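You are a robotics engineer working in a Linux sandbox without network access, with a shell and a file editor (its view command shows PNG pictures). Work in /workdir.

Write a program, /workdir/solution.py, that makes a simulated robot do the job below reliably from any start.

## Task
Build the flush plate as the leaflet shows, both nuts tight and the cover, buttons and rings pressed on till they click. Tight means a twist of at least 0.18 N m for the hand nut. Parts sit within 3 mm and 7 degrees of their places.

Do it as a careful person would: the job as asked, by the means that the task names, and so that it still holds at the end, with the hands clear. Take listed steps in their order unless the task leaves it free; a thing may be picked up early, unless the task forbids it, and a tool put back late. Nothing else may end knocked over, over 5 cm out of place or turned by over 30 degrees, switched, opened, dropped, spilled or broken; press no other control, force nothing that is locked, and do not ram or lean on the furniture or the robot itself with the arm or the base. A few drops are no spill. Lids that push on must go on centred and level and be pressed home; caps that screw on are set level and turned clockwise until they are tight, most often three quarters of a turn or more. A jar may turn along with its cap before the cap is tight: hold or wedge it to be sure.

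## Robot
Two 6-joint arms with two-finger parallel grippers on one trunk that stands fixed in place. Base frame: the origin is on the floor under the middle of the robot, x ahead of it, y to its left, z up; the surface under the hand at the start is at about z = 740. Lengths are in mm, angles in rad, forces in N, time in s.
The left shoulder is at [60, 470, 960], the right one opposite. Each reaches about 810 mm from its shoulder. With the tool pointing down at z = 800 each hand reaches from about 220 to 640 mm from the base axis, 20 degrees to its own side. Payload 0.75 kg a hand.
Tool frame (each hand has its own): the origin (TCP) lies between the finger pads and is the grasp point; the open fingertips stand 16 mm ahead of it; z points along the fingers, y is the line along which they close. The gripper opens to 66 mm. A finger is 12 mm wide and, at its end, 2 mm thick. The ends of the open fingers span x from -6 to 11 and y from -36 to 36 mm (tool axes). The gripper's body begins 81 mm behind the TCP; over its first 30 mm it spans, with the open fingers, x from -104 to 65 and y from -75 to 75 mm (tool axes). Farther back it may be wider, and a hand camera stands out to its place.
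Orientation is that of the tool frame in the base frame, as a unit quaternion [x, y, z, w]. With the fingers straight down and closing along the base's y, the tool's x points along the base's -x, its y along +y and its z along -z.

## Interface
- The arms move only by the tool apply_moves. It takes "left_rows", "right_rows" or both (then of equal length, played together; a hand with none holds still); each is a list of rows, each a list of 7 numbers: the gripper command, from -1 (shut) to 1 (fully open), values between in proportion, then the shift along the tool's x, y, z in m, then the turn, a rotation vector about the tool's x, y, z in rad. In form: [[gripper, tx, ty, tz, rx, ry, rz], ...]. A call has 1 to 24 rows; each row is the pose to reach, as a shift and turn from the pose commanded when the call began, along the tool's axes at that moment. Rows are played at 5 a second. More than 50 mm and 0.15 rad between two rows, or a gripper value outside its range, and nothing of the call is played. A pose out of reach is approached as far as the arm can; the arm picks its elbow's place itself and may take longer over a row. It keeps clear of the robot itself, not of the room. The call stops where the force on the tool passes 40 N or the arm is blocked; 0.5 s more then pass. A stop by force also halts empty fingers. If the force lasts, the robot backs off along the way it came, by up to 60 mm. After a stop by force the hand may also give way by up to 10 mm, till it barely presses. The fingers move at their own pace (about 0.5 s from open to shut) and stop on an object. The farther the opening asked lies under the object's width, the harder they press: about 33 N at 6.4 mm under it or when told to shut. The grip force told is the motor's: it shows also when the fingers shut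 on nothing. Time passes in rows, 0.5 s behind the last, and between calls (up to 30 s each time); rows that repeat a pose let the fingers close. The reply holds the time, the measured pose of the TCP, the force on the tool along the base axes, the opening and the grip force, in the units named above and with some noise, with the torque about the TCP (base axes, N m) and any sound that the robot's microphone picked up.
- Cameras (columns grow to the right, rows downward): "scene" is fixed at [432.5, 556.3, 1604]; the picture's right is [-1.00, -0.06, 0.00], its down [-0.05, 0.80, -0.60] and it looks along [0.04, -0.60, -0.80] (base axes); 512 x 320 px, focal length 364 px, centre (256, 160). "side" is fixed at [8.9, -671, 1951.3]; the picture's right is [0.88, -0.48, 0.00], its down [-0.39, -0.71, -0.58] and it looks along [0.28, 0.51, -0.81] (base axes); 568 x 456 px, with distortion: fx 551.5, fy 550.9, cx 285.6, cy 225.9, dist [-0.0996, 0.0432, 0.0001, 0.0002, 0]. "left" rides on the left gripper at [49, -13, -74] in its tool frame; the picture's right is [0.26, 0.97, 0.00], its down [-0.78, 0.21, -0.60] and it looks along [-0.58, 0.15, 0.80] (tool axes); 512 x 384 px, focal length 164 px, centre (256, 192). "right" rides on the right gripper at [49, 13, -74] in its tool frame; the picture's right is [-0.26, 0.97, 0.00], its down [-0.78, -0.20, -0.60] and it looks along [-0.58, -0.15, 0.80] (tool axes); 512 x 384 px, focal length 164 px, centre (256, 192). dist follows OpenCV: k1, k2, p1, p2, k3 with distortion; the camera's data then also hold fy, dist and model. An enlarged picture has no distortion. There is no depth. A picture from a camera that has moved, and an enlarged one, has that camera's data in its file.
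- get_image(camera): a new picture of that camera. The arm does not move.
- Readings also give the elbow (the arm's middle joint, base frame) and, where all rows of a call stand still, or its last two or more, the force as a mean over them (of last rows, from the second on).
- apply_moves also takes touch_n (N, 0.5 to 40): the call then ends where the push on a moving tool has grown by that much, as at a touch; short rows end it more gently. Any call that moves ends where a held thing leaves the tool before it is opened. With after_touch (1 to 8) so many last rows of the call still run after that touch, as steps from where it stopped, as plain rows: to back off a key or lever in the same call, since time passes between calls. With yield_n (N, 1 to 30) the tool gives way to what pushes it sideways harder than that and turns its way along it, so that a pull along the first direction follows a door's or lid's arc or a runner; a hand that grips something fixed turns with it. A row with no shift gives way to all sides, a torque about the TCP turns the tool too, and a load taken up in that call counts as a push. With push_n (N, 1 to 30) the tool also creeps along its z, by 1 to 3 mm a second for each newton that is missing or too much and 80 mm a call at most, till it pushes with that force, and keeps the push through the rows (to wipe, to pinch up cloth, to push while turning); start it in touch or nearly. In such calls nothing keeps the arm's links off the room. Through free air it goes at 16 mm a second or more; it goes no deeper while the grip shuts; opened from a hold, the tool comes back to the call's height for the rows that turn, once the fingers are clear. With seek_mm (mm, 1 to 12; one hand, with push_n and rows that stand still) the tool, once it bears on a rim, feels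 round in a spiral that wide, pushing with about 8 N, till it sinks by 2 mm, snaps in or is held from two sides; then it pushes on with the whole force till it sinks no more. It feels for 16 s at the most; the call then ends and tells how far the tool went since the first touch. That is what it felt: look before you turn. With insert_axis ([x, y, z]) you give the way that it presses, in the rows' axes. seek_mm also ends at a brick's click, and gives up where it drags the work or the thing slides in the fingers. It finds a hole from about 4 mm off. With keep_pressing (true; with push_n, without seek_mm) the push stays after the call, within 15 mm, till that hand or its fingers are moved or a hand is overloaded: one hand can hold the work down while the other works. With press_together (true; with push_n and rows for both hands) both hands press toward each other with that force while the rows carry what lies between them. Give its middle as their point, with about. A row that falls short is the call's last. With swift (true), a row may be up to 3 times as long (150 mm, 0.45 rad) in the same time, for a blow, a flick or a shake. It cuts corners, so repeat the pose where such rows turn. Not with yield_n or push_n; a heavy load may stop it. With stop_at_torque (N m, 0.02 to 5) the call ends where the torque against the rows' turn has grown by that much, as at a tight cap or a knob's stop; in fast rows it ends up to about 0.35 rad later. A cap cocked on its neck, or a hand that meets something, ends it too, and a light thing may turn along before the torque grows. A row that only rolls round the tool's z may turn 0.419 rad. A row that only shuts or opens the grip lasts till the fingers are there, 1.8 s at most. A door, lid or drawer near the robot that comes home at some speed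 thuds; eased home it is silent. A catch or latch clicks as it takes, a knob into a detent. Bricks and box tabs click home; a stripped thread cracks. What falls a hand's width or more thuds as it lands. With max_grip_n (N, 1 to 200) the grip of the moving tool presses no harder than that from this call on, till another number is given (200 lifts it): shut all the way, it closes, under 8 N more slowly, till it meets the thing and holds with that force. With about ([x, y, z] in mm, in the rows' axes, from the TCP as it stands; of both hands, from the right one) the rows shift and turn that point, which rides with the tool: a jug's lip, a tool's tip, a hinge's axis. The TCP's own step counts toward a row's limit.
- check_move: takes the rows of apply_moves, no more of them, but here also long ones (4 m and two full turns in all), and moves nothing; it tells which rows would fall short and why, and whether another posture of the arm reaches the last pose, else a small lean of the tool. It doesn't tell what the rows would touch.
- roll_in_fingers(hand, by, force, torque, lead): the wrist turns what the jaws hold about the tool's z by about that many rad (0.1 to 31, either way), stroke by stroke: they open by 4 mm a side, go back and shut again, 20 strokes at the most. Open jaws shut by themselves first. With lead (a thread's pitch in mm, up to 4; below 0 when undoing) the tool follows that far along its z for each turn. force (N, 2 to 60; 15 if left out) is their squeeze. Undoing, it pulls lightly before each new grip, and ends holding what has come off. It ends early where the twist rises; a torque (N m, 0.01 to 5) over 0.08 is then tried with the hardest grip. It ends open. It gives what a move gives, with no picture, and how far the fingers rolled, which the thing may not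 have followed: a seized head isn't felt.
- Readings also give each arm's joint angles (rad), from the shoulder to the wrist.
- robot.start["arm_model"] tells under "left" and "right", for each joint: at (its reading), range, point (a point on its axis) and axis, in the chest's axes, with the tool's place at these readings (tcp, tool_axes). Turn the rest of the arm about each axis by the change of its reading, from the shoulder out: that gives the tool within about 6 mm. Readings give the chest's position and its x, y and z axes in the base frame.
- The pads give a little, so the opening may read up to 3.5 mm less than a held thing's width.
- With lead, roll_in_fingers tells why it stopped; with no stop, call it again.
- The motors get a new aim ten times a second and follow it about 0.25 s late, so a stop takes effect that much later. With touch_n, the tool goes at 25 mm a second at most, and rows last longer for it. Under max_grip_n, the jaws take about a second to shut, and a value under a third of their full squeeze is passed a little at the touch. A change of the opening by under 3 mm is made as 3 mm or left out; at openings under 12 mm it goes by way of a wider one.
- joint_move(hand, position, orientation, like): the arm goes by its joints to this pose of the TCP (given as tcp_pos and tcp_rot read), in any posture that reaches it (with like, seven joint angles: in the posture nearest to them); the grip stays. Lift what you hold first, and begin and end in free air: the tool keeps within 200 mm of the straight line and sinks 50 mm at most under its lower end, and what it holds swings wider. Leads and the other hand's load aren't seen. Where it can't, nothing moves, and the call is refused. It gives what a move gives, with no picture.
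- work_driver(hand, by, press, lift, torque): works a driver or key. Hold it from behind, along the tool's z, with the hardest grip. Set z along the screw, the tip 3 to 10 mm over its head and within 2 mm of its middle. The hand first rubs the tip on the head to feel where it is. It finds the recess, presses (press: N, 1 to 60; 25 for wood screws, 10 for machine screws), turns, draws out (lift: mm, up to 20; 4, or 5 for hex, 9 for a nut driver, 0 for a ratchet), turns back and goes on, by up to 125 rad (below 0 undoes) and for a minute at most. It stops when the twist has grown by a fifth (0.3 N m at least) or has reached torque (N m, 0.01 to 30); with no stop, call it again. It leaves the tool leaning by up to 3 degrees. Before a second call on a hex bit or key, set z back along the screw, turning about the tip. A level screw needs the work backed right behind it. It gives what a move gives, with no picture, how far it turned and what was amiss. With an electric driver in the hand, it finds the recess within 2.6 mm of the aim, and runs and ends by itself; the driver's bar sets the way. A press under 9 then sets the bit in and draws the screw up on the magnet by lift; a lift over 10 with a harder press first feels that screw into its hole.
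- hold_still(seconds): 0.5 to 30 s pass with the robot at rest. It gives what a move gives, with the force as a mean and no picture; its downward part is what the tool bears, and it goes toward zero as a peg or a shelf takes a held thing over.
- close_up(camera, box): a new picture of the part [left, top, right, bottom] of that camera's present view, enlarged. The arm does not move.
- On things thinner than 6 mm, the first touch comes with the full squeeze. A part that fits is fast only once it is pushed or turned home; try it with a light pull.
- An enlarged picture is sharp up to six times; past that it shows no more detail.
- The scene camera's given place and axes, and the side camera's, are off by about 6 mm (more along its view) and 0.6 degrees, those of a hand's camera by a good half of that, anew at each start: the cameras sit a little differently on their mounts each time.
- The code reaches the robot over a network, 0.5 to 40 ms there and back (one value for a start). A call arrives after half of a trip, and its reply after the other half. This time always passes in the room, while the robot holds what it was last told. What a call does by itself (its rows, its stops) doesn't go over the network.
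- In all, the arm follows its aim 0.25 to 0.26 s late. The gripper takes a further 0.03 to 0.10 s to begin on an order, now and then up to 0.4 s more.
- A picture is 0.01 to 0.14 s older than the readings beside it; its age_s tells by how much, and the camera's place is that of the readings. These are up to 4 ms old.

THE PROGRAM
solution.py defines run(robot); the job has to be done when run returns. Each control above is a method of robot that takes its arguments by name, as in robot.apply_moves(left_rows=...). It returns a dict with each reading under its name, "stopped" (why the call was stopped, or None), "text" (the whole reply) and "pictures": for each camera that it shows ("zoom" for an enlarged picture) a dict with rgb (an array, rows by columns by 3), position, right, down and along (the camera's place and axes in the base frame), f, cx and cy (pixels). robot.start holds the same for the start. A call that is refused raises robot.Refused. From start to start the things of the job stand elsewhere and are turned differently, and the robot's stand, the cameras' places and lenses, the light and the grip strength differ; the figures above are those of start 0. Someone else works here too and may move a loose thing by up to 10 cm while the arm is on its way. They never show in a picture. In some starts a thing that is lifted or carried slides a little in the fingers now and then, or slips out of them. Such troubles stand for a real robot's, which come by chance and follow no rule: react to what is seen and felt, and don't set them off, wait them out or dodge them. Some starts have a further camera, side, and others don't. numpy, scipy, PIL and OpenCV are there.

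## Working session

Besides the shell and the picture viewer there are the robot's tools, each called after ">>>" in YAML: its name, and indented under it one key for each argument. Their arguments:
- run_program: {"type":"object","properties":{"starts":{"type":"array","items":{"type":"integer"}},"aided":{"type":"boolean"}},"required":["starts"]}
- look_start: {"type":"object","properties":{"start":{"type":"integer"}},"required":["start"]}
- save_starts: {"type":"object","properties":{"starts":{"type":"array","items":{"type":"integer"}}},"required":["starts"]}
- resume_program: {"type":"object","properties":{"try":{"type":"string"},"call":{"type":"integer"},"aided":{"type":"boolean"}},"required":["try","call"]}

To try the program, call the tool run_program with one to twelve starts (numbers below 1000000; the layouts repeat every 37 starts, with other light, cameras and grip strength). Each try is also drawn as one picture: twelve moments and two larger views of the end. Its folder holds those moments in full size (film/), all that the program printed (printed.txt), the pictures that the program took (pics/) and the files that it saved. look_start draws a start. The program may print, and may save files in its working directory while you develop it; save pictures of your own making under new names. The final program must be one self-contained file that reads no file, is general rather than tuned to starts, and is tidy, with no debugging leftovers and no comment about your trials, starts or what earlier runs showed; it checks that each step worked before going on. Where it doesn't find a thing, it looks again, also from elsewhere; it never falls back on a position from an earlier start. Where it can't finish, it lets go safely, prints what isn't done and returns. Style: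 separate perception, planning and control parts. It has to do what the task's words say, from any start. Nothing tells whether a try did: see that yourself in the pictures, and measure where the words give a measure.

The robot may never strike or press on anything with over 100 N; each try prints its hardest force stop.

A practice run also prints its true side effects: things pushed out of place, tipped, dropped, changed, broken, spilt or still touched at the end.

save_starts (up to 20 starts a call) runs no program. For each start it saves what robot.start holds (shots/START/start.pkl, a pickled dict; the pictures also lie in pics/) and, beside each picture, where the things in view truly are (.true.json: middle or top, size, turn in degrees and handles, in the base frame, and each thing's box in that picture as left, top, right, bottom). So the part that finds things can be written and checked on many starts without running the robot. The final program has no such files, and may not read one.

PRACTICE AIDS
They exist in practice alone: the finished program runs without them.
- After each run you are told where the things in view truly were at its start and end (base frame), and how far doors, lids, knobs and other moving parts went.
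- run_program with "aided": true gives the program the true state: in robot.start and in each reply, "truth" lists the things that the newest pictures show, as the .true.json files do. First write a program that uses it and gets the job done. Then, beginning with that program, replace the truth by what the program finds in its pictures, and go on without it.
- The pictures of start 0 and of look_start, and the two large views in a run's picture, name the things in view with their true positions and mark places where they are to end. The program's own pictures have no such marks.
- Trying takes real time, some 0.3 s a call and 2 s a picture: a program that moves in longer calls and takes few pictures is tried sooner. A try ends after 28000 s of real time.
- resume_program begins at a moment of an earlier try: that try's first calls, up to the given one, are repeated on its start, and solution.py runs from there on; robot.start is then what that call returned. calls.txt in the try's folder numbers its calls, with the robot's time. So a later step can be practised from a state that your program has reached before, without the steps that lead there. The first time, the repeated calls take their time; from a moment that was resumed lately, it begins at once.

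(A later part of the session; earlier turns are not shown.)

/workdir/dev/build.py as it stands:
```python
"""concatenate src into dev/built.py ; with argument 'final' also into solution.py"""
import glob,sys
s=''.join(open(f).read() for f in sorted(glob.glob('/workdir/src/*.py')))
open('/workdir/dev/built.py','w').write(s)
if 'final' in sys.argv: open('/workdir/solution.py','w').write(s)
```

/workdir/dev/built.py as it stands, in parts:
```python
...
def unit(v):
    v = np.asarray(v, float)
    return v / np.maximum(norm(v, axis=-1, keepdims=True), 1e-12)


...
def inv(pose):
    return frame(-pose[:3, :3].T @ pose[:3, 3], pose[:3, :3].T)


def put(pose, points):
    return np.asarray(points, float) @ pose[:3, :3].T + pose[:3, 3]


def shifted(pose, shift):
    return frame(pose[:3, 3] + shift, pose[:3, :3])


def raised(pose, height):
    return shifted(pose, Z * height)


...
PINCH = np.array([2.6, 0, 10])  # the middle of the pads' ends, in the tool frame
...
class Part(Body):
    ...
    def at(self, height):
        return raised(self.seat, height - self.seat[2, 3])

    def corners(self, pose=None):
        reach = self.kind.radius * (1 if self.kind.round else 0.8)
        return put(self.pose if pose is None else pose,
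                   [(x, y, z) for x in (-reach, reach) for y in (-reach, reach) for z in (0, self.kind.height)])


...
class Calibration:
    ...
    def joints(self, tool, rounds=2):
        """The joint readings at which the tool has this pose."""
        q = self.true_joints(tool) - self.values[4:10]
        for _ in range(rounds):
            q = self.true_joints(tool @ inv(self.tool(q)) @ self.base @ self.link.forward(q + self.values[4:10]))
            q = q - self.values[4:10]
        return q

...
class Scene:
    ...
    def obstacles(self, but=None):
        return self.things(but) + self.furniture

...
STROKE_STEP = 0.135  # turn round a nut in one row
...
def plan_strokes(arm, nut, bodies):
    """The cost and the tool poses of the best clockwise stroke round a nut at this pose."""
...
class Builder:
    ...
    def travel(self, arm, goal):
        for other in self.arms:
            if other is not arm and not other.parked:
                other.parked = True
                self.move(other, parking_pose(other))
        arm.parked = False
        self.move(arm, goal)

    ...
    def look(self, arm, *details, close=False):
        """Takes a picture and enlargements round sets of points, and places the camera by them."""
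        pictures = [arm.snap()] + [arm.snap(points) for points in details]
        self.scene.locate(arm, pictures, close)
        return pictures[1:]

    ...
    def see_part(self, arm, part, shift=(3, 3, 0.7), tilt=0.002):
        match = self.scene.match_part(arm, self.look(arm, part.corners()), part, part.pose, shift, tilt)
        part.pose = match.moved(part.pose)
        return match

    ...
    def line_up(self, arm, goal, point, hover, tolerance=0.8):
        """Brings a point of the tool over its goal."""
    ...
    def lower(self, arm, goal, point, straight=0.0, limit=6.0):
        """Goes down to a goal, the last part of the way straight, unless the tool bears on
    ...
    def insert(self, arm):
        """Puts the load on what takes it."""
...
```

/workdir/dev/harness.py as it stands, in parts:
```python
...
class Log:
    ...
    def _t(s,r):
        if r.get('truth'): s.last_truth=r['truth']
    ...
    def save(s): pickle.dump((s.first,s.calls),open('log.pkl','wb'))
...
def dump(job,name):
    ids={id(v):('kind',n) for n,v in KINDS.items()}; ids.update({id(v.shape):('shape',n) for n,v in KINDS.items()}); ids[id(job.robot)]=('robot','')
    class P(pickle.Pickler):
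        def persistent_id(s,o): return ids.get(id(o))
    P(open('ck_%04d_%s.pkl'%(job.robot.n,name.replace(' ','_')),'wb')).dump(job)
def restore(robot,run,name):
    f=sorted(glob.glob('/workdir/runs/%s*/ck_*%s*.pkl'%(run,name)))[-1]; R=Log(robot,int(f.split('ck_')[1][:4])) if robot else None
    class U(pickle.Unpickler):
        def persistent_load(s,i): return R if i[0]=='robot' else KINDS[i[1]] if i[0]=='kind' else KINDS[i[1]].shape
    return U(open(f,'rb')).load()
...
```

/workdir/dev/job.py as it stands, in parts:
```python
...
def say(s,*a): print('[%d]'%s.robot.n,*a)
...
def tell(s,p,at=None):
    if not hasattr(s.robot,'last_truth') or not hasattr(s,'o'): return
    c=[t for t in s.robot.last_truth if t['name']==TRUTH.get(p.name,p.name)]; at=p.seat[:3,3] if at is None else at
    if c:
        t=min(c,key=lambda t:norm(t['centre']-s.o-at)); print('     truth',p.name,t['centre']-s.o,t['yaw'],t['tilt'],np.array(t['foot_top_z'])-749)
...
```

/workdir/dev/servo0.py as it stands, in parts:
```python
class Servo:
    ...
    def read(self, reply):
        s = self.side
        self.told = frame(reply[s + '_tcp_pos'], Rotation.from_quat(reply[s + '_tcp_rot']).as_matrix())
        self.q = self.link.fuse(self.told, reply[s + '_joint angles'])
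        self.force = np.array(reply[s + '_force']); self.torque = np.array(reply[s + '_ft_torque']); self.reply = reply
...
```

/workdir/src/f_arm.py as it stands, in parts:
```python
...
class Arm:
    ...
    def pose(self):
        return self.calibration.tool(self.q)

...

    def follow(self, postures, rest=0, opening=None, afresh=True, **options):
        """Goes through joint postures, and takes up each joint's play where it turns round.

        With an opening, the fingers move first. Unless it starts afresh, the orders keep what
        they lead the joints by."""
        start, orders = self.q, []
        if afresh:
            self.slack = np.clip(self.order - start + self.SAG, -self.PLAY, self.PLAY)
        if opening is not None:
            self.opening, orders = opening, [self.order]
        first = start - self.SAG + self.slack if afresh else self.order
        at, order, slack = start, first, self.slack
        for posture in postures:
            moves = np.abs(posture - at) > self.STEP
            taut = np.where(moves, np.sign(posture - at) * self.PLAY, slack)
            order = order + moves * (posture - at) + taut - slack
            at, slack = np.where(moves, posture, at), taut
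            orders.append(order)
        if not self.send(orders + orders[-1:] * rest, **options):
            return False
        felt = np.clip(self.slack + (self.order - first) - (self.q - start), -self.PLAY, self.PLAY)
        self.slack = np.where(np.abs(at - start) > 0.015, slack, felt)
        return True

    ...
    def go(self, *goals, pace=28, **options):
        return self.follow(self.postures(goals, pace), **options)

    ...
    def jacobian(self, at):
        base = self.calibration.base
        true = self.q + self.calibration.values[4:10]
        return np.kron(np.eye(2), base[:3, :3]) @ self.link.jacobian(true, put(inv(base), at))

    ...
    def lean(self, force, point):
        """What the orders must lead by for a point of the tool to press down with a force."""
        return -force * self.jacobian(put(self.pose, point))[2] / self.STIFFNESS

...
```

```bash
cd /workdir && sed -n 25,140p runs/031_start14/printed.txt | cut -c1-230; ls runs/031_start14 | head -60
```

```text
[64]     up 1 h 9.5 [-0.35  0.55  0.   -8.93 -2.54  8.82]
      locate left [ -1.49  -0.99  -0.33   1.55 -11.36   4.97] share 0.66 n 1109
[67]   held [  0.17   0.28  -0.08 -25.68   8.18  22.72] share 0.70 n 392 at [44.97 -1.64 44.58] axis [-16.59 -27.72]
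[72]     up 5 h 3.2 [ 2.26  0.02  0.   -7.72  1.97  4.5 ]
[75]     low 3 h 8.7 [ 0.54  0.63  0.   -7.13 -1.75  0.25] Fz 6.4
        rub 1.5 h 0.0 Fz 7.7
        rub 2.2 h -0.1 Fz 8.2
        rub 3.0 h -0.1 Fz 8.5
[79]     up 0 h 1.6 [ 1.    0.59  0.   -5.52 -8.09 -0.  ]
      locate left [-0.18  0.03  0.06  1.21 -1.03  1.05] share 0.61 n 1258
[82]   held [ 0.02  0.03 -0.07 -0.36  1.54  0.31] share 0.72 n 394 at [40.93 -1.55 36.78] axis [ 8.43 -4.35]
[87]     up 5 h 8.5 [-1.32  0.61  0.   -5.16 -0.68 -1.41]
[90]     low 3 h 2.3 [-1.11 -1.4   0.   -4.54  1.3  -7.24] Fz 5.4
        rub 1.5 h -3.8 Fz 5.1
[91]     low 0 h -1.4 [-1.58 -1.4   0.   -6.01 -6.75  2.38] Fz 5.1
[91]     in [ 1.58  1.4  22.57] axis [ 6.74 -6.01] F [-0.6  1.6  5.1]
[96]   part far hand nut [ -1.78  -0.4    1.38 -11.03  -3.06   0.  ] share 0.77 n 379 [42.8   0.11 24.15]
     truth far hand nut [42.  0. 32.] -117.0 0 [24. 41.]
strokes left 45.0 7
      locate left [-0.17  0.39  0.1   0.39 -0.08 -3.05] share 0.77 n 620
[100]     up 0 h 5.1 [  0.5   -0.77   0.    -4.04 -11.44  -3.96]
[103]     low 3 h 0.3 [  0.7   -1.06   0.    -8.46 -11.75  -2.31] Fz 5.2
[106]   0.0 k0 h 0.3 e 1.4 gap 26.8 19 | T 0.01/0.11 Fz 6 dz -3.5 tau [-0.54 -6.47 -5.64  0.22 -2.42  0.16] T 0.15/0.24 Fz 6 dz -3.0 tau [-0.61 -3.45 -1.26 -0.03  0.03  0.2 ]
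[114]   0.8 k2 h -3.2 e 2.2 gap 27.1 19 | T 0.01/0.12 Fz 9 dz -1.5 tau [-0.11 -8.12 -6.68  0.16 -2.77  0.09] T 0.15/0.27 Fz 8 dz -1.6 tau [-1.03 -4.33 -1.45 -0.3   0.29  0.08]
[122]   1.6 k2 h 1.7 e 2.6 gap 26.4 20 | T 0.03/0.13 Fz 8 dz 1.2 tau [ 0.13 -7.84 -6.46  0.24 -2.67  0.11] T 0.16/0.28 Fz 8 dz 1.3 tau [-1.09 -4.9  -2.16 -0.23 -0.17  0.19]
[130]   2.4 k2 h -4.8 e 2.7 gap 27.1 20 | T -0.02/0.07 Fz 9 dz -1.4 tau [ 0.61 -7.61 -5.59  0.26 -2.14  0.11] T 0.21/0.30 Fz 6 dz -1.5 tau [-0.57 -3.74 -1.45 -0.21 -0.02  0.05]
[136]   3.2 k1 h -1.8 e 0.8 gap 26.6 20 | T -0.04/0.07 Fz 10 dz -0.1 tau [-0.3  -8.47 -6.42  0.21 -2.51  0.15] T 0.19/0.30 Fz 8 dz 0.1 tau [-0.49 -5.09 -2.26 -0.16 -0.27  0.18]
[144]   4.1 k2 h -3.8 e 3.8 gap 27.1 19 | T 0.03/0.11 Fz 5 dz -4.1 tau [ 0.17 -5.86 -5.76  0.18 -2.61  0.08] T 0.18/0.29 Fz 6 dz -3.9 tau [-0.85 -2.85 -0.27 -0.14  0.73  0.06]
[152]   4.9 k2 h -1.8 e 2.6 gap 27.1 20 | T -0.02/0.05 Fz 6 dz -5.9 tau [ 0.09 -5.62 -4.86  0.22 -2.05  0.13] T 0.10/0.20 Fz 7 dz -5.7 tau [-0.24 -3.22 -0.28  0.05  0.85  0.15]
[160]   5.7 k2 h 3.1 e 1.4 gap 26.8 20 | T 0.01/0.09 Fz 7 dz -5.3 tau [ 0.09 -6.32 -5.07  0.2  -2.05  0.11] T 0.14/0.24 Fz 4 dz -5.0 tau [-1.24 -2.2  -0.37 -0.1   0.42  0.15]
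[165]   6.5 k0 h -2.1 e 1.7 gap 27.1 20 | T -0.03/0.07 Fz 6 dz -2.8 tau [-1.02 -5.98 -5.45  0.05 -2.39  0.08] T 0.14/0.25 Fz 6 dz -2.9 tau [-1.17 -3.28 -0.79 -0.12  0.51  0.15]
[173]   7.3 k2 h -2.8 e 2.6 gap 26.4 19 | T 0.01/0.10 Fz 11 dz 0.9 tau [-0.07 -7.89 -5.16  0.23 -1.74  0.15] T 0.12/0.23 Fz 8 dz 1.3 tau [-0.9  -4.42 -1.35 -0.12  0.39  0.18]
[181]   8.1 k2 h 3.1 e 2.6 gap 27.1 19 | T -0.02/0.05 Fz 6 dz -6.5 tau [ 0.31 -6.22 -5.28  0.24 -2.23  0.12] T 0.16/0.25 Fz 5 dz -6.4 tau [-1.02 -2.7  -0.62 -0.04  0.39  0.15]
[187]   8.9 k1 h -0.0 e 1.2 gap 26.4 20 | T 0.01/0.09 Fz 8 dz -1.1 tau [-0.43 -6.54 -4.56  0.19 -1.67  0.14] T 0.11/0.22 Fz 7 dz -0.5 tau [-0.51 -4.18 -1.4  -0.06  0.2   0.22]
[195]   9.7 k2 h -5.6 e 3.0 gap 27.1 20 | T -0.01/0.06 Fz 8 dz -2.0 tau [-0.34 -4.69 -1.73  0.19 -0.44  0.15] T 0.20/0.31 Fz 6 dz -2.0 tau [-1.52 -3.19 -0.97 -0.24  0.31  0.09]
[201]  10.5 k1 h -2.2 e 1.1 gap 26.6 20 | T -0.01/0.05 Fz 4 dz -3.1 tau [ 0.45 -3.93 -2.83  0.26 -1.27  0.14] T 0.15/0.24 Fz 6 dz -2.7 tau [-1.18 -3.17 -1.12 -0.09  0.12  0.19]
[209]  11.3 k2 h -3.6 e 2.9 gap 26.8 20 | T -0.01/0.08 Fz 8 dz -3.4 tau [ 0.02 -6.68 -5.2   0.2  -2.15  0.1 ] T 0.15/0.24 Fz 6 dz -2.9 tau [-1.11 -2.95 -0.83 -0.19  0.33  0.09]
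[217]  12.2 k2 h -4.7 e 2.9 gap 26.6 20 | T 0.01/0.08 Fz 5 dz -2.9 tau [ 0.26 -5.71 -5.5   0.27 -2.44  0.16] T 0.13/0.23 Fz 7 dz -2.6 tau [-0.75 -2.94 -0.22  0.01  0.85  0.16]
[225]  13.0 k2 h -5.5 e 2.4 gap 26.8 22 | T -0.05/0.04 Fz 8 dz -2.0 tau [-0.45 -5.52 -2.9   0.06 -0.98  0.07] T 0.16/0.26 Fz 6 dz -1.8 tau [-0.98 -3.43 -1.19 -0.16  0.15  0.13]
[233]  13.8 k2 h -3.2 e 3.1 gap 26.6 19 | T 0.00/0.07 Fz 5 dz -6.0 tau [-0.1  -5.2  -4.63  0.21 -1.96  0.14] T 0.16/0.21 Fz 3 dz -5.4 tau [-0.56 -1.35 -0.17  0.12  0.21  0.17]
[241]  14.6 k2 h -7.8 e 3.2 gap 27.1 20 | T 0.00/0.09 Fz 7 dz -2.5 tau [-0.05 -6.59 -5.57  0.16 -2.32  0.09] T 0.14/0.23 Fz 5 dz -2.1 tau [-1.04 -2.58 -0.65 -0.09  0.33  0.14]
[247]  15.4 k1 h 0.3 e 1.7 gap 26.4 19 | T -0.02/0.06 Fz 5 dz -0.7 tau [-0.27 -6.02 -5.77  0.23 -2.57  0.17] T 0.11/0.23 Fz 7 dz -0.1 tau [-1.3  -4.69 -2.29 -0.28 -0.31  0.21]
[255]  16.2 k2 h -7.1 e 1.0 gap 27.1 19 | T -0.04/0.04 Fz 6 dz -5.1 tau [-0.52 -4.33 -2.83  0.1  -1.15  0.1 ] T 0.11/0.20 Fz 5 dz -4.8 tau [-0.9  -2.52 -0.59 -0.05  0.36  0.17]
[262]  17.0 k2 h -2.1 e 1.2 gap 26.6 20 | T 0.01/0.10 Fz 6 dz -0.7 tau [-0.21 -6.2  -5.67  0.21 -2.46  0.14] T 0.14/0.22 Fz 6 dz -0.4 tau [-0.6  -3.2  -0.82 -0.    0.36  0.18]
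[270]  17.8 k2 h -6.8 e 0.7 gap 26.8 20 | T 0.00/0.09 Fz 6 dz 0.6 tau [-0.45 -5.59 -4.75  0.17 -2.02  0.13] T 0.14/0.23 Fz 6 dz 0.2 tau [-0.67 -3.22 -0.86 -0.07  0.37  0.13]
[275]  18.6 k0 h -1.2 e 1.1 gap 26.6 19 | T -0.04/0.06 Fz 4 dz -2.6 tau [-0.67 -4.63 -4.14  0.14 -1.99  0.14] T 0.14/0.21 Fz 4 dz -2.1 tau [-0.86 -2.67 -1.19 -0.06 -0.14  0.17]
[280]  19.4 k0 h -1.5 e 1.1 gap 27.1 19 | T 0.00/0.09 Fz 6 dz -1.6 tau [-0.37 -6.02 -5.46  0.19 -2.4   0.13] T 0.12/0.20 Fz 5 dz -1.7 tau [-0.29 -3.36 -1.88 -0.13 -0.57  0.15]
[287]  20.2 k2 h -1.4 e 1.0 gap 26.6 20 | T 0.03/0.11 Fz 4 dz -3.2 tau [ 0.08 -5.75 -5.82  0.33 -2.68  0.19] T 0.15/0.22 Fz 5 dz -2.5 tau [-0.22 -2.69 -0.59  0.1   0.31  0.18]
[292]  21.1 k0 h -1.2 e 1.2 gap 26.8 20 | T 0.04/0.12 Fz 5 dz -1.8 tau [-0.01 -5.62 -5.04  0.17 -2.2   0.09] T 0.16/0.24 Fz 5 dz -1.6 tau [-0.69 -2.65 -0.74 -0.06  0.21  0.13]
[297]  21.9 k0 h -0.8 e 1.6 gap 26.6 20 | T -0.08/0.02 Fz 8 dz -1.5 tau [-0.03 -7.18 -5.93  0.29 -2.44  0.21] T 0.12/0.23 Fz 6 dz -0.9 tau [-1.6  -3.45 -1.26 -0.16  0.16  0.23]
[302]  22.7 k0 h -1.7 e 1.7 gap 27.1 20 | T 0.02/0.11 Fz 6 dz -1.9 tau [ 0.19 -6.52 -5.92  0.19 -2.58  0.09] T 0.14/0.23 Fz 6 dz -2.0 tau [-0.49 -3.2  -0.9  -0.07  0.29  0.12]
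[307]  23.5 k0 h -1.9 e 1.8 gap 26.6 19 | T -0.02/0.07 Fz 6 dz -3.0 tau [-0.3  -6.19 -5.82  0.25 -2.6   0.18] T 0.15/0.24 Fz 6 dz -2.7 tau [-1.28 -2.88 -0.49 -0.    0.63  0.21]
[312]  24.3 k0 h -1.1 e 0.8 gap 26.8 20 | T 0.03/0.11 Fz 6 dz -1.3 tau [ 0.56 -6.1  -5.68  0.23 -2.54  0.09] T 0.16/0.25 Fz 6 dz -1.3 tau [-0.66 -3.79 -1.66 -0.21 -0.14  0.09]
[320]  25.1 k2 h -6.1 e 2.8 gap 26.8 20 | T 0.00/0.07 Fz 6 dz -5.4 tau [ 0.15 -5.98 -5.06  0.28 -2.09  0.17] T 0.15/0.22 Fz 4 dz -4.9 tau [-0.59 -1.94 -0.13  0.08  0.48  0.17]
[325]  25.9 k0 h -1.8 e 1.9 gap 27.1 20 | T 0.00/0.10 Fz 4 dz -1.9 tau [-0.06 -5.3  -5.26  0.19 -2.55  0.11] T 0.11/0.19 Fz 5 dz -1.8 tau [-1.11 -2.58 -0.83 -0.12  0.2   0.15]
[330]  26.7 k0 h -1.9 e 1.8 gap 26.4 20 | T 0.00/0.11 Fz 5 dz -2.3 tau [-0.14 -5.69 -5.48  0.26 -2.64  0.16] T 0.09/0.19 Fz 6 dz -2.4 tau [-1.58 -2.87 -0.56 -0.07  0.6   0.23]
[335]  27.5 k0 h -0.9 e 2.0 gap 26.8 22 | T 0.01/0.10 Fz 5 dz -2.3 tau [-0.35 -5.52 -4.9   0.17 -2.16  0.11] T 0.14/0.23 Fz 5 dz -2.4 tau [-1.16 -2.49 -0.53 -0.06  0.4   0.17]
[341]  28.3 k1 h -1.2 e 0.9 gap 26.4 20 | T -0.01/0.10 Fz 5 dz -1.3 tau [-0.11 -6.48 -6.52  0.22 -3.03  0.14] T 0.17/0.25 Fz 5 dz -1.0 tau [-1.12 -2.62 -0.83 -0.14  0.19  0.12]
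[349]  29.2 k2 h -3.7 e 2.2 gap 27.1 20 | T 0.04/0.11 Fz 3 dz -5.6 tau [ 0.   -4.41 -4.38  0.13 -2.08  0.06] T 0.16/0.24 Fz 4 dz -5.2 tau [-1.21 -2.1  -0.25 -0.03  0.51  0.16]
[354]  30.0 k0 h -1.9 e 1.0 gap 26.4 20 | T 0.00/0.09 Fz 7 dz -1.6 tau [ 0.35 -6.41 -5.13  0.1  -2.14  0.02] T 0.12/0.22 Fz 6 dz -1.6 tau [-1.53 -3.35 -1.   -0.12  0.38  0.2 ]
[362]  30.8 k2 h -5.3 e 2.0 gap 27.3 19 | T -0.01/0.06 Fz 1 dz -7.3 tau [ 0.03 -3.6  -4.49  0.22 -2.32  0.14] T 0.11/0.18 Fz 4 dz -6.3 tau [-1.2  -1.8  -0.25 -0.08  0.44  0.13]
[367]  31.6 k0 h -1.0 e 1.1 gap 26.6 19 | T 0.05/0.15 Fz 4 dz -1.6 tau [-0.2  -5.98 -6.32  0.09 -3.    0.03] T 0.07/0.15 Fz 5 dz -1.4 tau [-0.56 -3.34 -1.76 -0.14 -0.39  0.17]
[373]  32.4 k1 h -2.3 e 1.1 gap 26.8 19 | T 0.01/0.11 Fz 4 dz -4.3 tau [-0.04 -5.87 -6.12  0.17 -2.87  0.1 ] T 0.10/0.18 Fz 5 dz -3.9 tau [-1.19 -2.48 -0.49 -0.07  0.47  0.18]
[378]  33.2 k0 h -1.4 e 1.7 gap 26.2 21 | T 0.02/0.13 Fz 4 dz -2.4 tau [-0.03 -6.42 -6.74  0.17 -3.22  0.09] T 0.16/0.23 Fz 4 dz -2.1 tau [-0.88 -2.22 -0.6  -0.04  0.19  0.15]
[383]  34.0 k0 h -1.2 e 2.0 gap 26.4 19 | T -0.01/0.09 Fz 2 dz -3.6 tau [-0.03 -4.25 -4.63  0.15 -2.45  0.08] T 0.10/0.18 Fz 7 dz -3.8 tau [-0.69 -3.52 -0.77 -0.04  0.59  0.18]
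[391]  34.8 k2 h -2.9 e 2.5 gap 26.4 20 | T -0.01/0.08 Fz 6 dz -1.8 tau [-0.   -6.43 -5.58  0.14 -2.39  0.08] T 0.08/0.16 Fz 6 dz -1.4 tau [-0.67 -3.38 -1.04 -0.1   0.28  0.16]
[396]  35.6 k0 h -1.7 e 0.8 gap 26.4 22 | T -0.05/0.03 Fz 6 dz -2.4 tau [-0.08 -5.91 -5.4   0.18 -2.34  0.11] T 0.09/0.18 Fz 7 dz -2.3 tau [-1.4  -3.96 -1.19 -0.17  0.46  0.2 ]
[404]  36.4 k2 h -5.0 e 3.4 gap 26.2 20 | T -0.05/0.07 Fz 8 dz 1.9 tau [-0.53 -7.86 -6.54  0.13 -2.76  0.12] T 0.17/0.26 Fz 8 dz 1.6 tau [-0.99 -4.69 -1.55 -0.28  0.36  0.09]
[412]  37.3 k2 h -3.3 e 1.1 gap 26.8 20 | T 0.01/0.10 Fz 5 dz -6.6 tau [-0.69 -5.38 -4.7   0.02 -1.99  0.04] T 0.12/0.18 Fz 4 dz -5.8 tau [-1.08 -1.78 -0.08 -0.14  0.6   0.06]
[419]  38.1 k2 h -0.9 e 1.8 gap 26.2 23 | T 0.02/0.13 Fz 7 dz -2.9 tau [-0.71 -6.76 -5.63  0.   -2.42  0.01] T 0.11/0.17 Fz 4 dz -2.5 tau [-0.62 -2.27 -0.59  0.01  0.22  0.17]
[427]  38.9 k2 h -7.0 e 1.8 gap 26.4 22 | T 0.06/0.15 Fz 5 dz -4.3 tau [-0.7  -4.85 -4.21  0.03 -1.87  0.03] T 0.30/0.38 Fz 6 dz -4.9 tau [-1.57 -2.7  -0.27 -0.37  0.81 -0.11]
[434]  39.7 k2 h -2.0 e 1.9 gap 26.2 20 | T -0.03/0.05 Fz 2 dz -5.6 tau [ 0.28 -3.49 -3.72  0.14 -2.04  0.07] T 0.00/0.06 Fz 2 dz -7.0 tau [ 0.03 -2.92 -2.91 -0.38 -1.5  -0.01]
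[442]  40.5 k2 h -5.7 e 1.2 gap 25.1 20 | T 0.11/0.20 Fz 2 dz -2.9 tau [ 0.5  -4.17 -4.85  0.18 -2.62  0.04] T 0.26/0.32 Fz 3 dz -3.4 tau [-1.44 -2.08 -0.9  -0.29 -0.05 -0.01]
[450]  41.3 k2 h -7.4 e 1.3 gap 0.0 16 | T 0.05/0.12 Fz 7 dz 7.0 tau [ 0.41 -7.49 -7.11  0.1  -3.24 -0.02] T 0.16/0.29 Fz 9 dz 8.4 tau [-0.42 -6.46 -3.48 -0.58 -0.76 -0.  ]
[458]  42.1 k2 h -6.5 e 1.8 gap 24.0 21 | T 0.08/0.14 Fz 1 dz -6.2 tau [ 0.29 -3.82 -5.09  0.24 -2.61  0.1 ] T 0.23/0.27 Fz 3 dz -7.5 tau [-0.35 -2.23 -1.07 -0.14 -0.25  0.  ]
   STOP stopped in row 6 (left hand): the held thing left the tool; the commanded pose is now the measured one
[465]  42.9 k2 h 2.0 e 0.7 gap 21.8 20 | T 0.02/0.00 Fz 0 dz 6.2 tau [-0.34  0.08  0.38  0.02  0.31  0.04] T 0.11/0.21 Fz 6 dz 7.7 tau [-1.64 -4.43 -2.27 -0.53 -0.31  0.05]
   STOP stopped in row 6 (left hand): the held thing left the tool; the commanded pose is now the measured one
[470]  43.7 k0 h 1.7 e 1.7 gap 21.6 19 | T 0.01/0.03 Fz -1 dz 7.0 tau [ 0.31 -0.42 -1.19 -0.03 -0.57 -0.06] T 0.12/0.21 Fz 9 dz 7.9 tau [-0.56 -5.49 -2.35 -0.44 -0.05  0.01]
   STOP stopped in row 6 (left hand): the held thing left the tool; the commanded pose is now the measured one
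[475]  44.6 k0 h 2.4 e 1.0 gap 22.2 20 | T 0.00/-0.01 Fz 0 dz 7.5 tau [-0.19  0.02  0.11  0.04  0.13  0.05] T 0.10/0.21 Fz 7 dz 8.2 tau [-0.56 -5.4  -3.46 -0.5  -1.07  0.04]
[483]  45.4 k2 h -0.2 e 2.6 gap 23.5 22 | T 0.01/0.10 Fz 0 dz -3.8 tau [ 0.05 -3.11 -4.32  0.05 -2.33 -0.01] T 0.26/0.29 Fz 4 dz -3.9 tau [-1.77 -1.32  0.34 -0.19  0.81 -0.01]
   STOP stopped in row 6 (left hand): the held thing left the tool; the commanded pose is now the measured one
[489]  46.2 k1 h -0.1 e 0.4 gap 22.9 22 | T -0.01/-0.02 Fz -0 dz 6.7 tau [-0.26  0.56  0.5   0.06  0.24  0.07] T 0.10/0.19 Fz 9 dz 8.1 tau [-1.19 -5.37 -2.24 -0.5   0.08  0.02]
   STOP stopped in row 4 (left hand): the held thing left the tool; the commanded pose is now the measured one
[495]  47.0 k1 h -0.9 e 0.8 gap 23.1 20 | T -0.06/0.07 Fz 0 dz 0.7 tau [ 0.05 -3.55 -5.21 -0.03 -2.94 -0.06] T 0.08/0.03 Fz 2 dz 5.9 tau [-0.99 -0.17  0.94 -0.02  0.92  0.02]
   STOP stopped in row 6 (left hand): the held thing left the tool; the commanded pose is now the measured one
[501]  47.8 k1 h -0.3 e 1.7 gap 21.3 20 | T -0.02/-0.02 Fz 1 dz 5.9 tau [-0.29 -0.53 -0.05  0.04  0.1   0.06] T 0.08/0.15 Fz 8 dz 6.2 tau [-1.27 -4.62 -1.45 -0.41  0.52  0.02]
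      locate left [-2.53 -0.08 -1.95 -2.1   4.47 -0.72] share 0.29 n 692
[506]   part far hand nut [  2.64   6.17 -12.96 -36.68  47.69   0.  ] share 0.17 n 364 [45.44  6.29 11.19]
     truth far hand nut [28. 10. 26.] -151.0 0 [18. 35.]
calls.txt
ck_0013_begun.pkl
ck_0049_cross_brace_off.pkl
ck_0096_far_hand_nut_on.pkl
ck_0396_t36.pkl
ck_0404_t37.pkl
ck_0412_t38.pkl
ck_0419_t38.pkl
ck_0427_t39.pkl
ck_0434_t40.pkl
ck_0442_t41.pkl
ck_0450_t42.pkl
ck_0458_t42.pkl
ck_0465_t43.pkl
ck_0470_t44.pkl
ck_0475_t45.pkl
ck_0483_t46.pkl
ck_0489_t46.pkl
ck_0495_t47.pkl
ck_0501_t48.pkl
ck_0506_far_hand_nut_off.pkl
film
film.png
log.pkl
pics
printed.txt
solution.py
v0019_part.jpg
v0031_held.jpg
v0038_held.jpg
v0049_part.jpg
v0052_part.jpg
v0060_held.jpg
v0067_held.jpg
v0082_held.jpg
v0096_part.jpg
v0506_part.jpg
```

View /workdir/runs/031_start14/film.png

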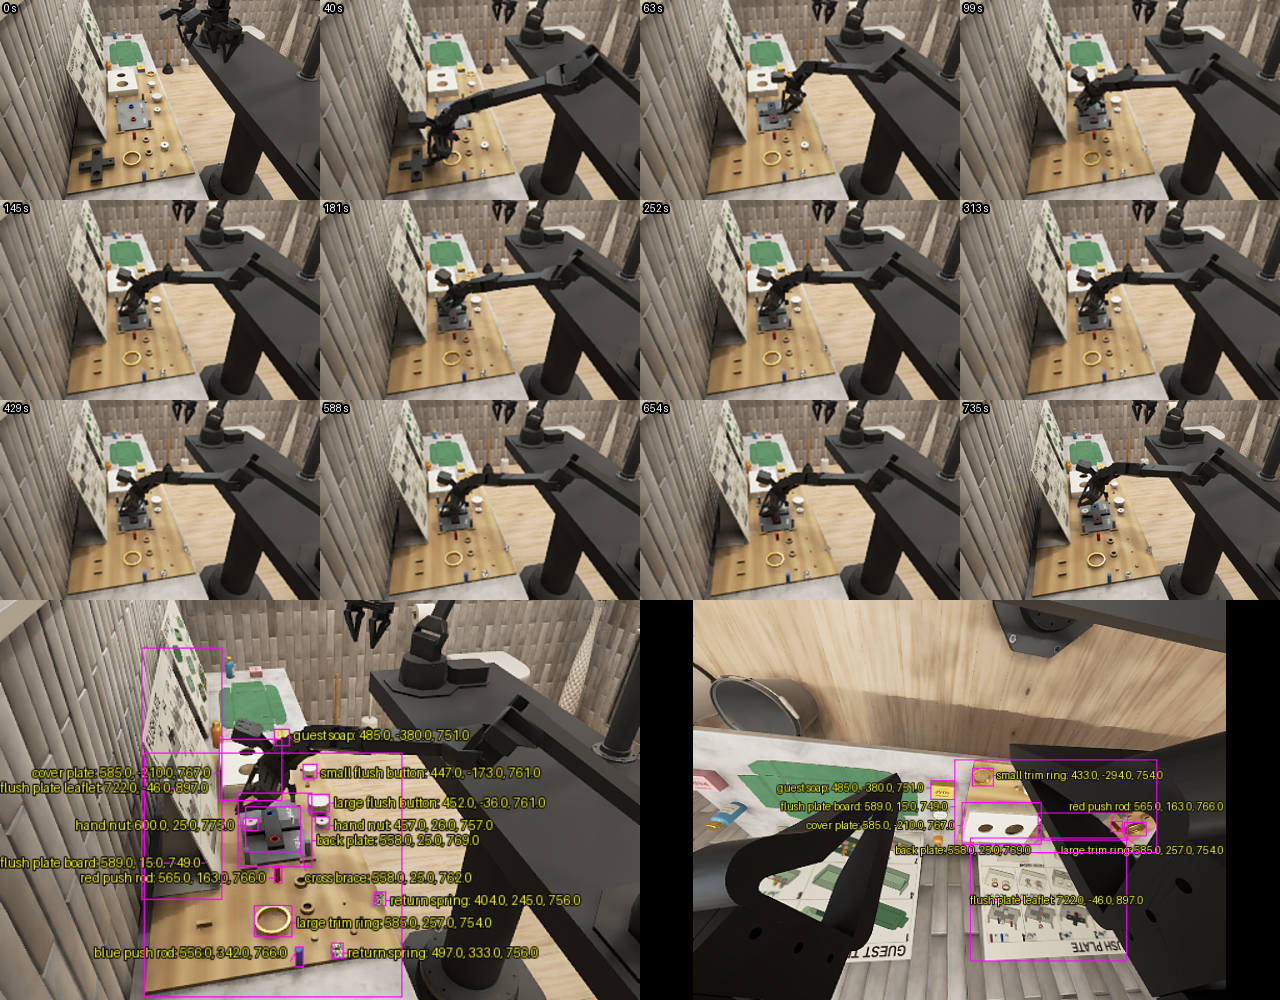

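```bash
cd /workdir && ls runs/031_start14/film; sed -n '418,460p' runs/031_start14/calls.txt | cut -c1-260
```

```text
00_0s.png
01_40s.png
02_63s.png
03_99s.png
04_145s.png
05_181s.png
06_252s.png
07_313s.png
08_429s.png
09_588s.png
10_654s.png
11_735s.png
418 601.1 s apply_moves
419 602.6 s apply_moves
420 603.4 s apply_moves
421 605.7 s apply_moves
422 606.7 s apply_moves
423 607.6 s apply_moves
424 608.5 s apply_moves
425 610.1 s apply_moves
426 611.8 s apply_moves
427 613.4 s apply_moves
428 614.1 s apply_moves
429 616.5 s apply_moves
430 617.4 s apply_moves
431 618.3 s apply_moves
432 620.4 s apply_moves
433 622.6 s apply_moves
434 624.7 s apply_moves
435 625.4 s apply_moves
436 627.8 s apply_moves
437 628.7 s apply_moves
438 629.6 s apply_moves
439 630.7 s apply_moves
440 632.4 s apply_moves
441 634.7 s apply_moves
442 636.2 s apply_moves
443 637.0 s apply_moves
444 639.3 s apply_moves
445 640.3 s apply_moves
446 641.2 s apply_moves
447 642.1 s apply_moves
448 644.5 s apply_moves
449 646.2 s apply_moves
450 647.8 s apply_moves
451 648.5 s apply_moves
452 650.8 s apply_moves
453 651.8 s apply_moves
454 652.7 s apply_moves
455 653.7 s apply_moves
456 655.4 s apply_moves
457 657.1 s apply_moves
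458 658.7 s apply_moves
459 659.4 s apply_moves
460 661.8 s apply_moves
```

```bash
cd /workdir && cat > /tmp/d.py <<'E'
import cv2,glob,numpy as np
fs=sorted(glob.glob('runs/031_start14/film/*.png')); ims=[cv2.imread(f).astype(np.float32) for f in fs]; print(ims[0].shape)
H,W=ims[0].shape[:2]; s=W/320
x0,y0,x1,y1=[int(v*s) for v in (115,145,185,185)]
t=cv2.cvtColor(ims[3],cv2.COLOR_BGR2GRAY)[y0:y1,x0:x1]
for f,im in zip(fs,ims):
    g=cv2.cvtColor(im,cv2.COLOR_BGR2GRAY)
    M=np.float32([[1,0,x0],[0,1,y0]])
    r=cv2.matchTemplate(g[y0-15:y1+15,x0-15:x1+15],t,cv2.TM_CCOEFF_NORMED); p=cv2.minMaxLoc(r)[3]; M[:,2]+=np.array(p)-15
    try: cc,M=cv2.findTransformECC(t,g,M,cv2.MOTION_TRANSLATION); print(f[-12:],np.round(M[:,2]-(x0,y0),2),round(cc,2))
    except Exception as e: print(f,'x')
E
python /tmp/d.py
```

```text
(400, 640, 3)
lm/00_0s.png [-0.15  0.47] 0.74
m/01_40s.png [-1.68 -2.4 ] 0.27
m/02_63s.png [-0.12  0.05] 0.85
m/03_99s.png [-0.02 -0.05] 1.0
/04_145s.png [-0.01  0.01] 0.9
/05_181s.png [ 0.3  -0.02] 0.94
/06_252s.png [0.08 0.08] 0.9
/07_313s.png [0.26 0.17] 0.89
/08_429s.png [1.07 0.36] 0.88
/09_588s.png [3.68 1.13] 0.86
/10_654s.png [7.21 2.71] 0.85
/11_735s.png [9.7  3.92] 0.83
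```

```bash
cd /workdir && python - <<'E'
import re
p='src/f_arm.py'; s=open(p).read()
s=s.replace('''    def follow(self, postures, rest=0, opening=None, afresh=True, **options):
        """Goes through joint postures, and takes up each joint's play where it turns round.

        With an opening, the fingers move first. Unless it starts afresh, the orders keep what
        they lead the joints by."""''','''    def follow(self, postures, rest=0, opening=None, afresh=True, push=0.0, **options):
        """Goes through joint postures, and takes up each joint's play where it turns round.

        With an opening, the fingers move first. With a push, they press down on what they hold.
        Unless it starts afresh, the orders keep what they lead the joints by."""''')
s=s.replace('''        at, order, slack = start, first, self.slack
''','''        at, order, slack = start, first + self.lean(push, PINCH), self.slack
''')
open(p,'w').write(s)
E
python dev/build.py
cat > solution.py <<'E'
import sys; sys.path.insert(0,'/workdir/dev')
from job import *
def run(robot):
    s=restore(robot,'031','far_hand_nut_on'); s.robot._t(robot.start)
    try: tighten(s,s.scene.parts[1])
    finally: s.robot.save()
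def tighten(s,p):
    cost,tools,a=min([(*plan_strokes(a,p.seat,s.scene.obstacles(p)),a) for a in s.arms],key=lambda x:x[0])
    print('strokes',a.side,np.degrees(np.arccos(-tools[0][2,2])),len(tools))
    a.opening=42; up=p.pose[2,3]-p.seat[2,3]
    s.travel(a,raised(tools[0],up+32)); s.look(a,p.corners(),close=True); a.go(raised(tools[0],up+18),pace=6)
    s.line_up(a,raised(tools[0],up+12),PINCH,4,1.5); s.lower(a,raised(tools[0],up),PINCH,12)
    turned=0; lift=0; n=0
    while turned<44:
        if n%4==3:
            m=s.see_part(a,p,(.3,.3,1),.003); tell(s,p); p.pose=p.at(p.pose[2,3])
        height=max(0,up-turned/2/np.pi); start=raised(tools[0],height)
        off=put(a.pose,PINCH)-put(start,PINCH); lift-=.4*off[2]
        txt='%5.1f off %s'%(turned,start[:3,:3].T@off*(0,1,0)+(off@unit(start[:3,2]*(1,1,0)),0,off[2]))
        off-=start[:3,1]*(off@start[:3,1])
        Q=[a.calibration.joints(t@inv(tools[0])@shifted(start,off)) for t in tools]
        a.follow(Q[1:],rest=2,opening=0 if n else 42,push=3 if n else 0,max_grip_n=27)
        J=a.link.jacobian(a.q); tau=J.T@np.r_[a.force,a.torque*1000]/1000
        dq=np.linalg.solve(a.jacobian(p.seat[:3,3]+Z*12),[0,0,0,0,0,1])
        txt+=' gap %.1f %.0f T %.2f/%.2f Fz %.0f tau %s lag %s'%(a.gap,a.squeeze,a.torque[2],tau@dq,a.force[2],tau,np.round((a.order-a.q)*1e3))
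        turned+=STROKE_STEP*(len(Q)-1)*(n>0); say(s,txt); n+=1
        a.follow([a.calibration.joints(raised(t,height+lift)) for t in tools[-2::-1]],rest=1,opening=42)
        if turned>35 and turned<36: dump(s,'t35')
    a.go(raised(a.pose,35),pace=8); s.see_part(a,p,(1,1,4),.02); tell(s,p); dump(s,'tight')
E
```

```text
(no output)
```

>>> resume_program:
  try: "031_start14"
  call: 96
  aided: true

```text
start 14: the program ran to its end; ended at 440 s after 150 calls; force stops 0; side effects: none; picture: runs/032_start14/film.png
truly, at the start (base frame, mm): cross brace middle [707.0, 255.0, 764.0], turned -90.0 degrees; red push rod middle [579.0, 153.0, 766.0], turned 31.0 degrees; return spring middle [511.0, 324.0, 756.0], turned -113.0 degrees; blue push rod middle [570.0, 332.0, 766.0], turned 108.0 degrees; return spring middle [418.0, 236.0, 756.0], turned -98.0 degrees; hand nut middle [483.0, 217.0, 757.0], turned 4.0 degrees; large flush button middle [455.0, -71.0, 761.0], turned 34.0 degrees; hand nut middle [470.0, 17.0, 757.0], turned 132.0 degrees; small flush button middle [458.0, -181.0, 761.0], turned 75.0 degrees; cover plate middle [596.0, -219.0, 767.0], turned -90.0 degrees; large trim ring middle [598.0, 248.0, 754.0], turned -169.0 degrees; small trim ring middle [443.0, -302.0, 754.0], turned -58.0 degrees; back plate middle [572.0, 15.0, 769.0], turned -90.0 degrees; guest soap middle [485.0, -380.0, 751.0], turned -90.0 degrees; flush plate board middle [602.0, 5.0, 749.0], turned -90.0 degrees; flush plate leaflet middle [734.0, -55.0, 897.0], turned -90.0 degrees
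truly, at the end (base frame, mm): cross brace middle [572.0, 13.0, 762.0], turned -90.0 degrees; red push rod middle [578.0, 152.0, 766.0], turned 31.0 degrees; return spring middle [510.0, 323.0, 756.0], turned -113.0 degrees; blue push rod middle [569.0, 331.0, 766.0], turned 108.0 degrees; return spring middle [417.0, 235.0, 756.0], turned -98.0 degrees; hand nut middle [614.0, 14.0, 775.0], turned -155.0 degrees; large flush button middle [464.0, -45.0, 761.0], turned 34.0 degrees; hand nut middle [469.0, 16.0, 757.0], turned 132.0 degrees; small flush button middle [457.0, -182.0, 761.0], turned 75.0 degrees; cover plate middle [595.0, -220.0, 767.0], turned -90.0 degrees; large trim ring middle [597.0, 247.0, 754.0], turned -169.0 degrees; small trim ring middle [442.0, -303.0, 754.0], turned -58.0 degrees; back plate middle [572.0, 14.0, 769.0], turned -90.0 degrees; flush plate board middle [601.0, 4.0, 749.0], turned -90.0 degrees; flush plate leaflet middle [733.0, -56.0, 897.0], turned -90.0 degrees; guest soap middle [485.0, -380.0, 751.0], turned -90.0 degrees
truly, parts that move: green guest tray left front ear turns from 90 (shut) to 0 (open) degrees: -0 at the start, -0 to -0 on the way, -0 at the end; green guest tray left inner wall turns from 90 (shut) to 0 (open) degrees: -0 at the start, -0 to -0 on the way, -0 at the end
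 truth far hand nut [41.  0. 27.] 72.0 0 [18. 35.]
[212]  34.0 off [-1.03 -3.47  1.27] gap 26.4 26 T 0.13/0.25 Fz 8 tau [-1.33 -3.69 -0.66  0.04  0.73  0.27] lag [ 0.  4. 17. -6.  3. -5.]
[214]  34.8 off [-1.23 -2.38 -0.8 ] gap 26.8 26 T 0.06/0.14 Fz 6 tau [-0.83 -3.72 -1.81 -0.13 -0.2   0.17] lag [  1.   2.  23. -15.  -4.  11.]
[216]  35.6 off [-0.81 -2.24 -0.43] gap 26.4 25 T 0.18/0.30 Fz 8 tau [-0.78 -3.38 -0.17 -0.12  1.05  0.05] lag [ -1.   1.  28. -11.  -9.  11.]
[218]  36.4 off [-1.42 -3.18 -0.43] gap 26.4 26 T 0.19/0.29 Fz 7 tau [-0.28 -4.15 -1.41 -0.03  0.11  0.16] lag [ 0. 10. 11. -0.  8. -2.]
[221]   part far hand nut [-0.1   0.5  -0.43 -0.68 -0.37 -0.  ] share 0.75 n 392 [41.9   0.5  18.17]
     truth far hand nut [41.  0. 26.] -119.0 0 [18. 35.]
[222]  37.3 off [-0.69 -2.68  1.65] gap 26.6 25 T 0.34/0.44 Fz 6 tau [-1.33 -2.91 -0.28 -0.31  0.8  -0.12] lag [  0.   2.  21. -11.  -1.  32.]
[224]  38.1 off [-2.22 -2.32 -1.29] gap 26.4 25 T 0.33/0.44 Fz 8 tau [-0.92 -3.42 -0.34 -0.13  0.84 -0.01] lag [-1.  2. 22. -6. -3. 23.]
[226]  38.9 off [-0.34 -1.55  0.79] gap 26.4 23 T 0.34/0.45 Fz 7 tau [-1.08 -2.84  0.02 -0.21  0.97 -0.06] lag [ -1.   1.  24. -12.  -6.  25.]
[228]  39.7 off [-1.58 -2.96  0.21] gap 26.4 24 T 0.28/0.40 Fz 7 tau [-0.92 -2.95  0.02 -0.09  1.01  0.01] lag [ -2.   3.  21. -13.  -8.  24.]
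[231]   part far hand nut [-0.08  0.38 -0.08 -0.43 -0.2   0.  ] share 0.81 n 393 [41.92  0.38 18.09]
     truth far hand nut [42. -1. 26.] -153.0 0 [18. 35.]
[232]  40.5 off [-2.23 -2.3   1.19] gap 26.4 23 T 0.29/0.41 Fz 7 tau [-1.41 -2.96 -0.18 -0.13  0.85  0.04] lag [ 0. 11.  2. -5.  8. 16.]
[234]  41.3 off [-1.58 -2.35 -0.81] gap 26.4 24 T 0.29/0.39 Fz 7 tau [-0.99 -3.22 -0.3  -0.16  0.84 -0.01] lag [ 1.  3. 20. -9.  1. 21.]
[236]  42.1 off [-1.25 -3.5  -0.22] gap 26.4 24 T 0.29/0.41 Fz 8 tau [-0.72 -3.55 -0.12 -0.02  1.05  0.05] lag [-1. 12.  2. -1.  7.  6.]
[238]  42.9 off [-1.04 -1.63 -0.41] gap 26.4 24 T 0.24/0.33 Fz 7 tau [-0.71 -2.89 -0.06 -0.01  0.89  0.07] lag [ 0.  9.  8. -4.  6. 11.]
[241]   part far hand nut [-0.06  0.34  0.16 -0.31 -0.25  0.  ] share 0.81 n 393 [41.94  0.34 18.24]
     truth far hand nut [42. -1. 26.] -154.0 0 [18. 35.]
[242]  43.7 off [-2.14 -2.17  0.7 ] gap 26.4 24 T 0.26/0.36 Fz 6 tau [-0.76 -2.73 -0.13 -0.02  0.79  0.06] lag [ -0.   4.  20. -11.  -2.  22.]
[246]   part far hand nut [ 0.1   0.03 -0.22 -0.92  0.62  0.  ] share 0.76 n 393 [42.1   0.03 18.02]
     truth far hand nut [42. -1. 26.] -155.0 0 [18. 35.]
```

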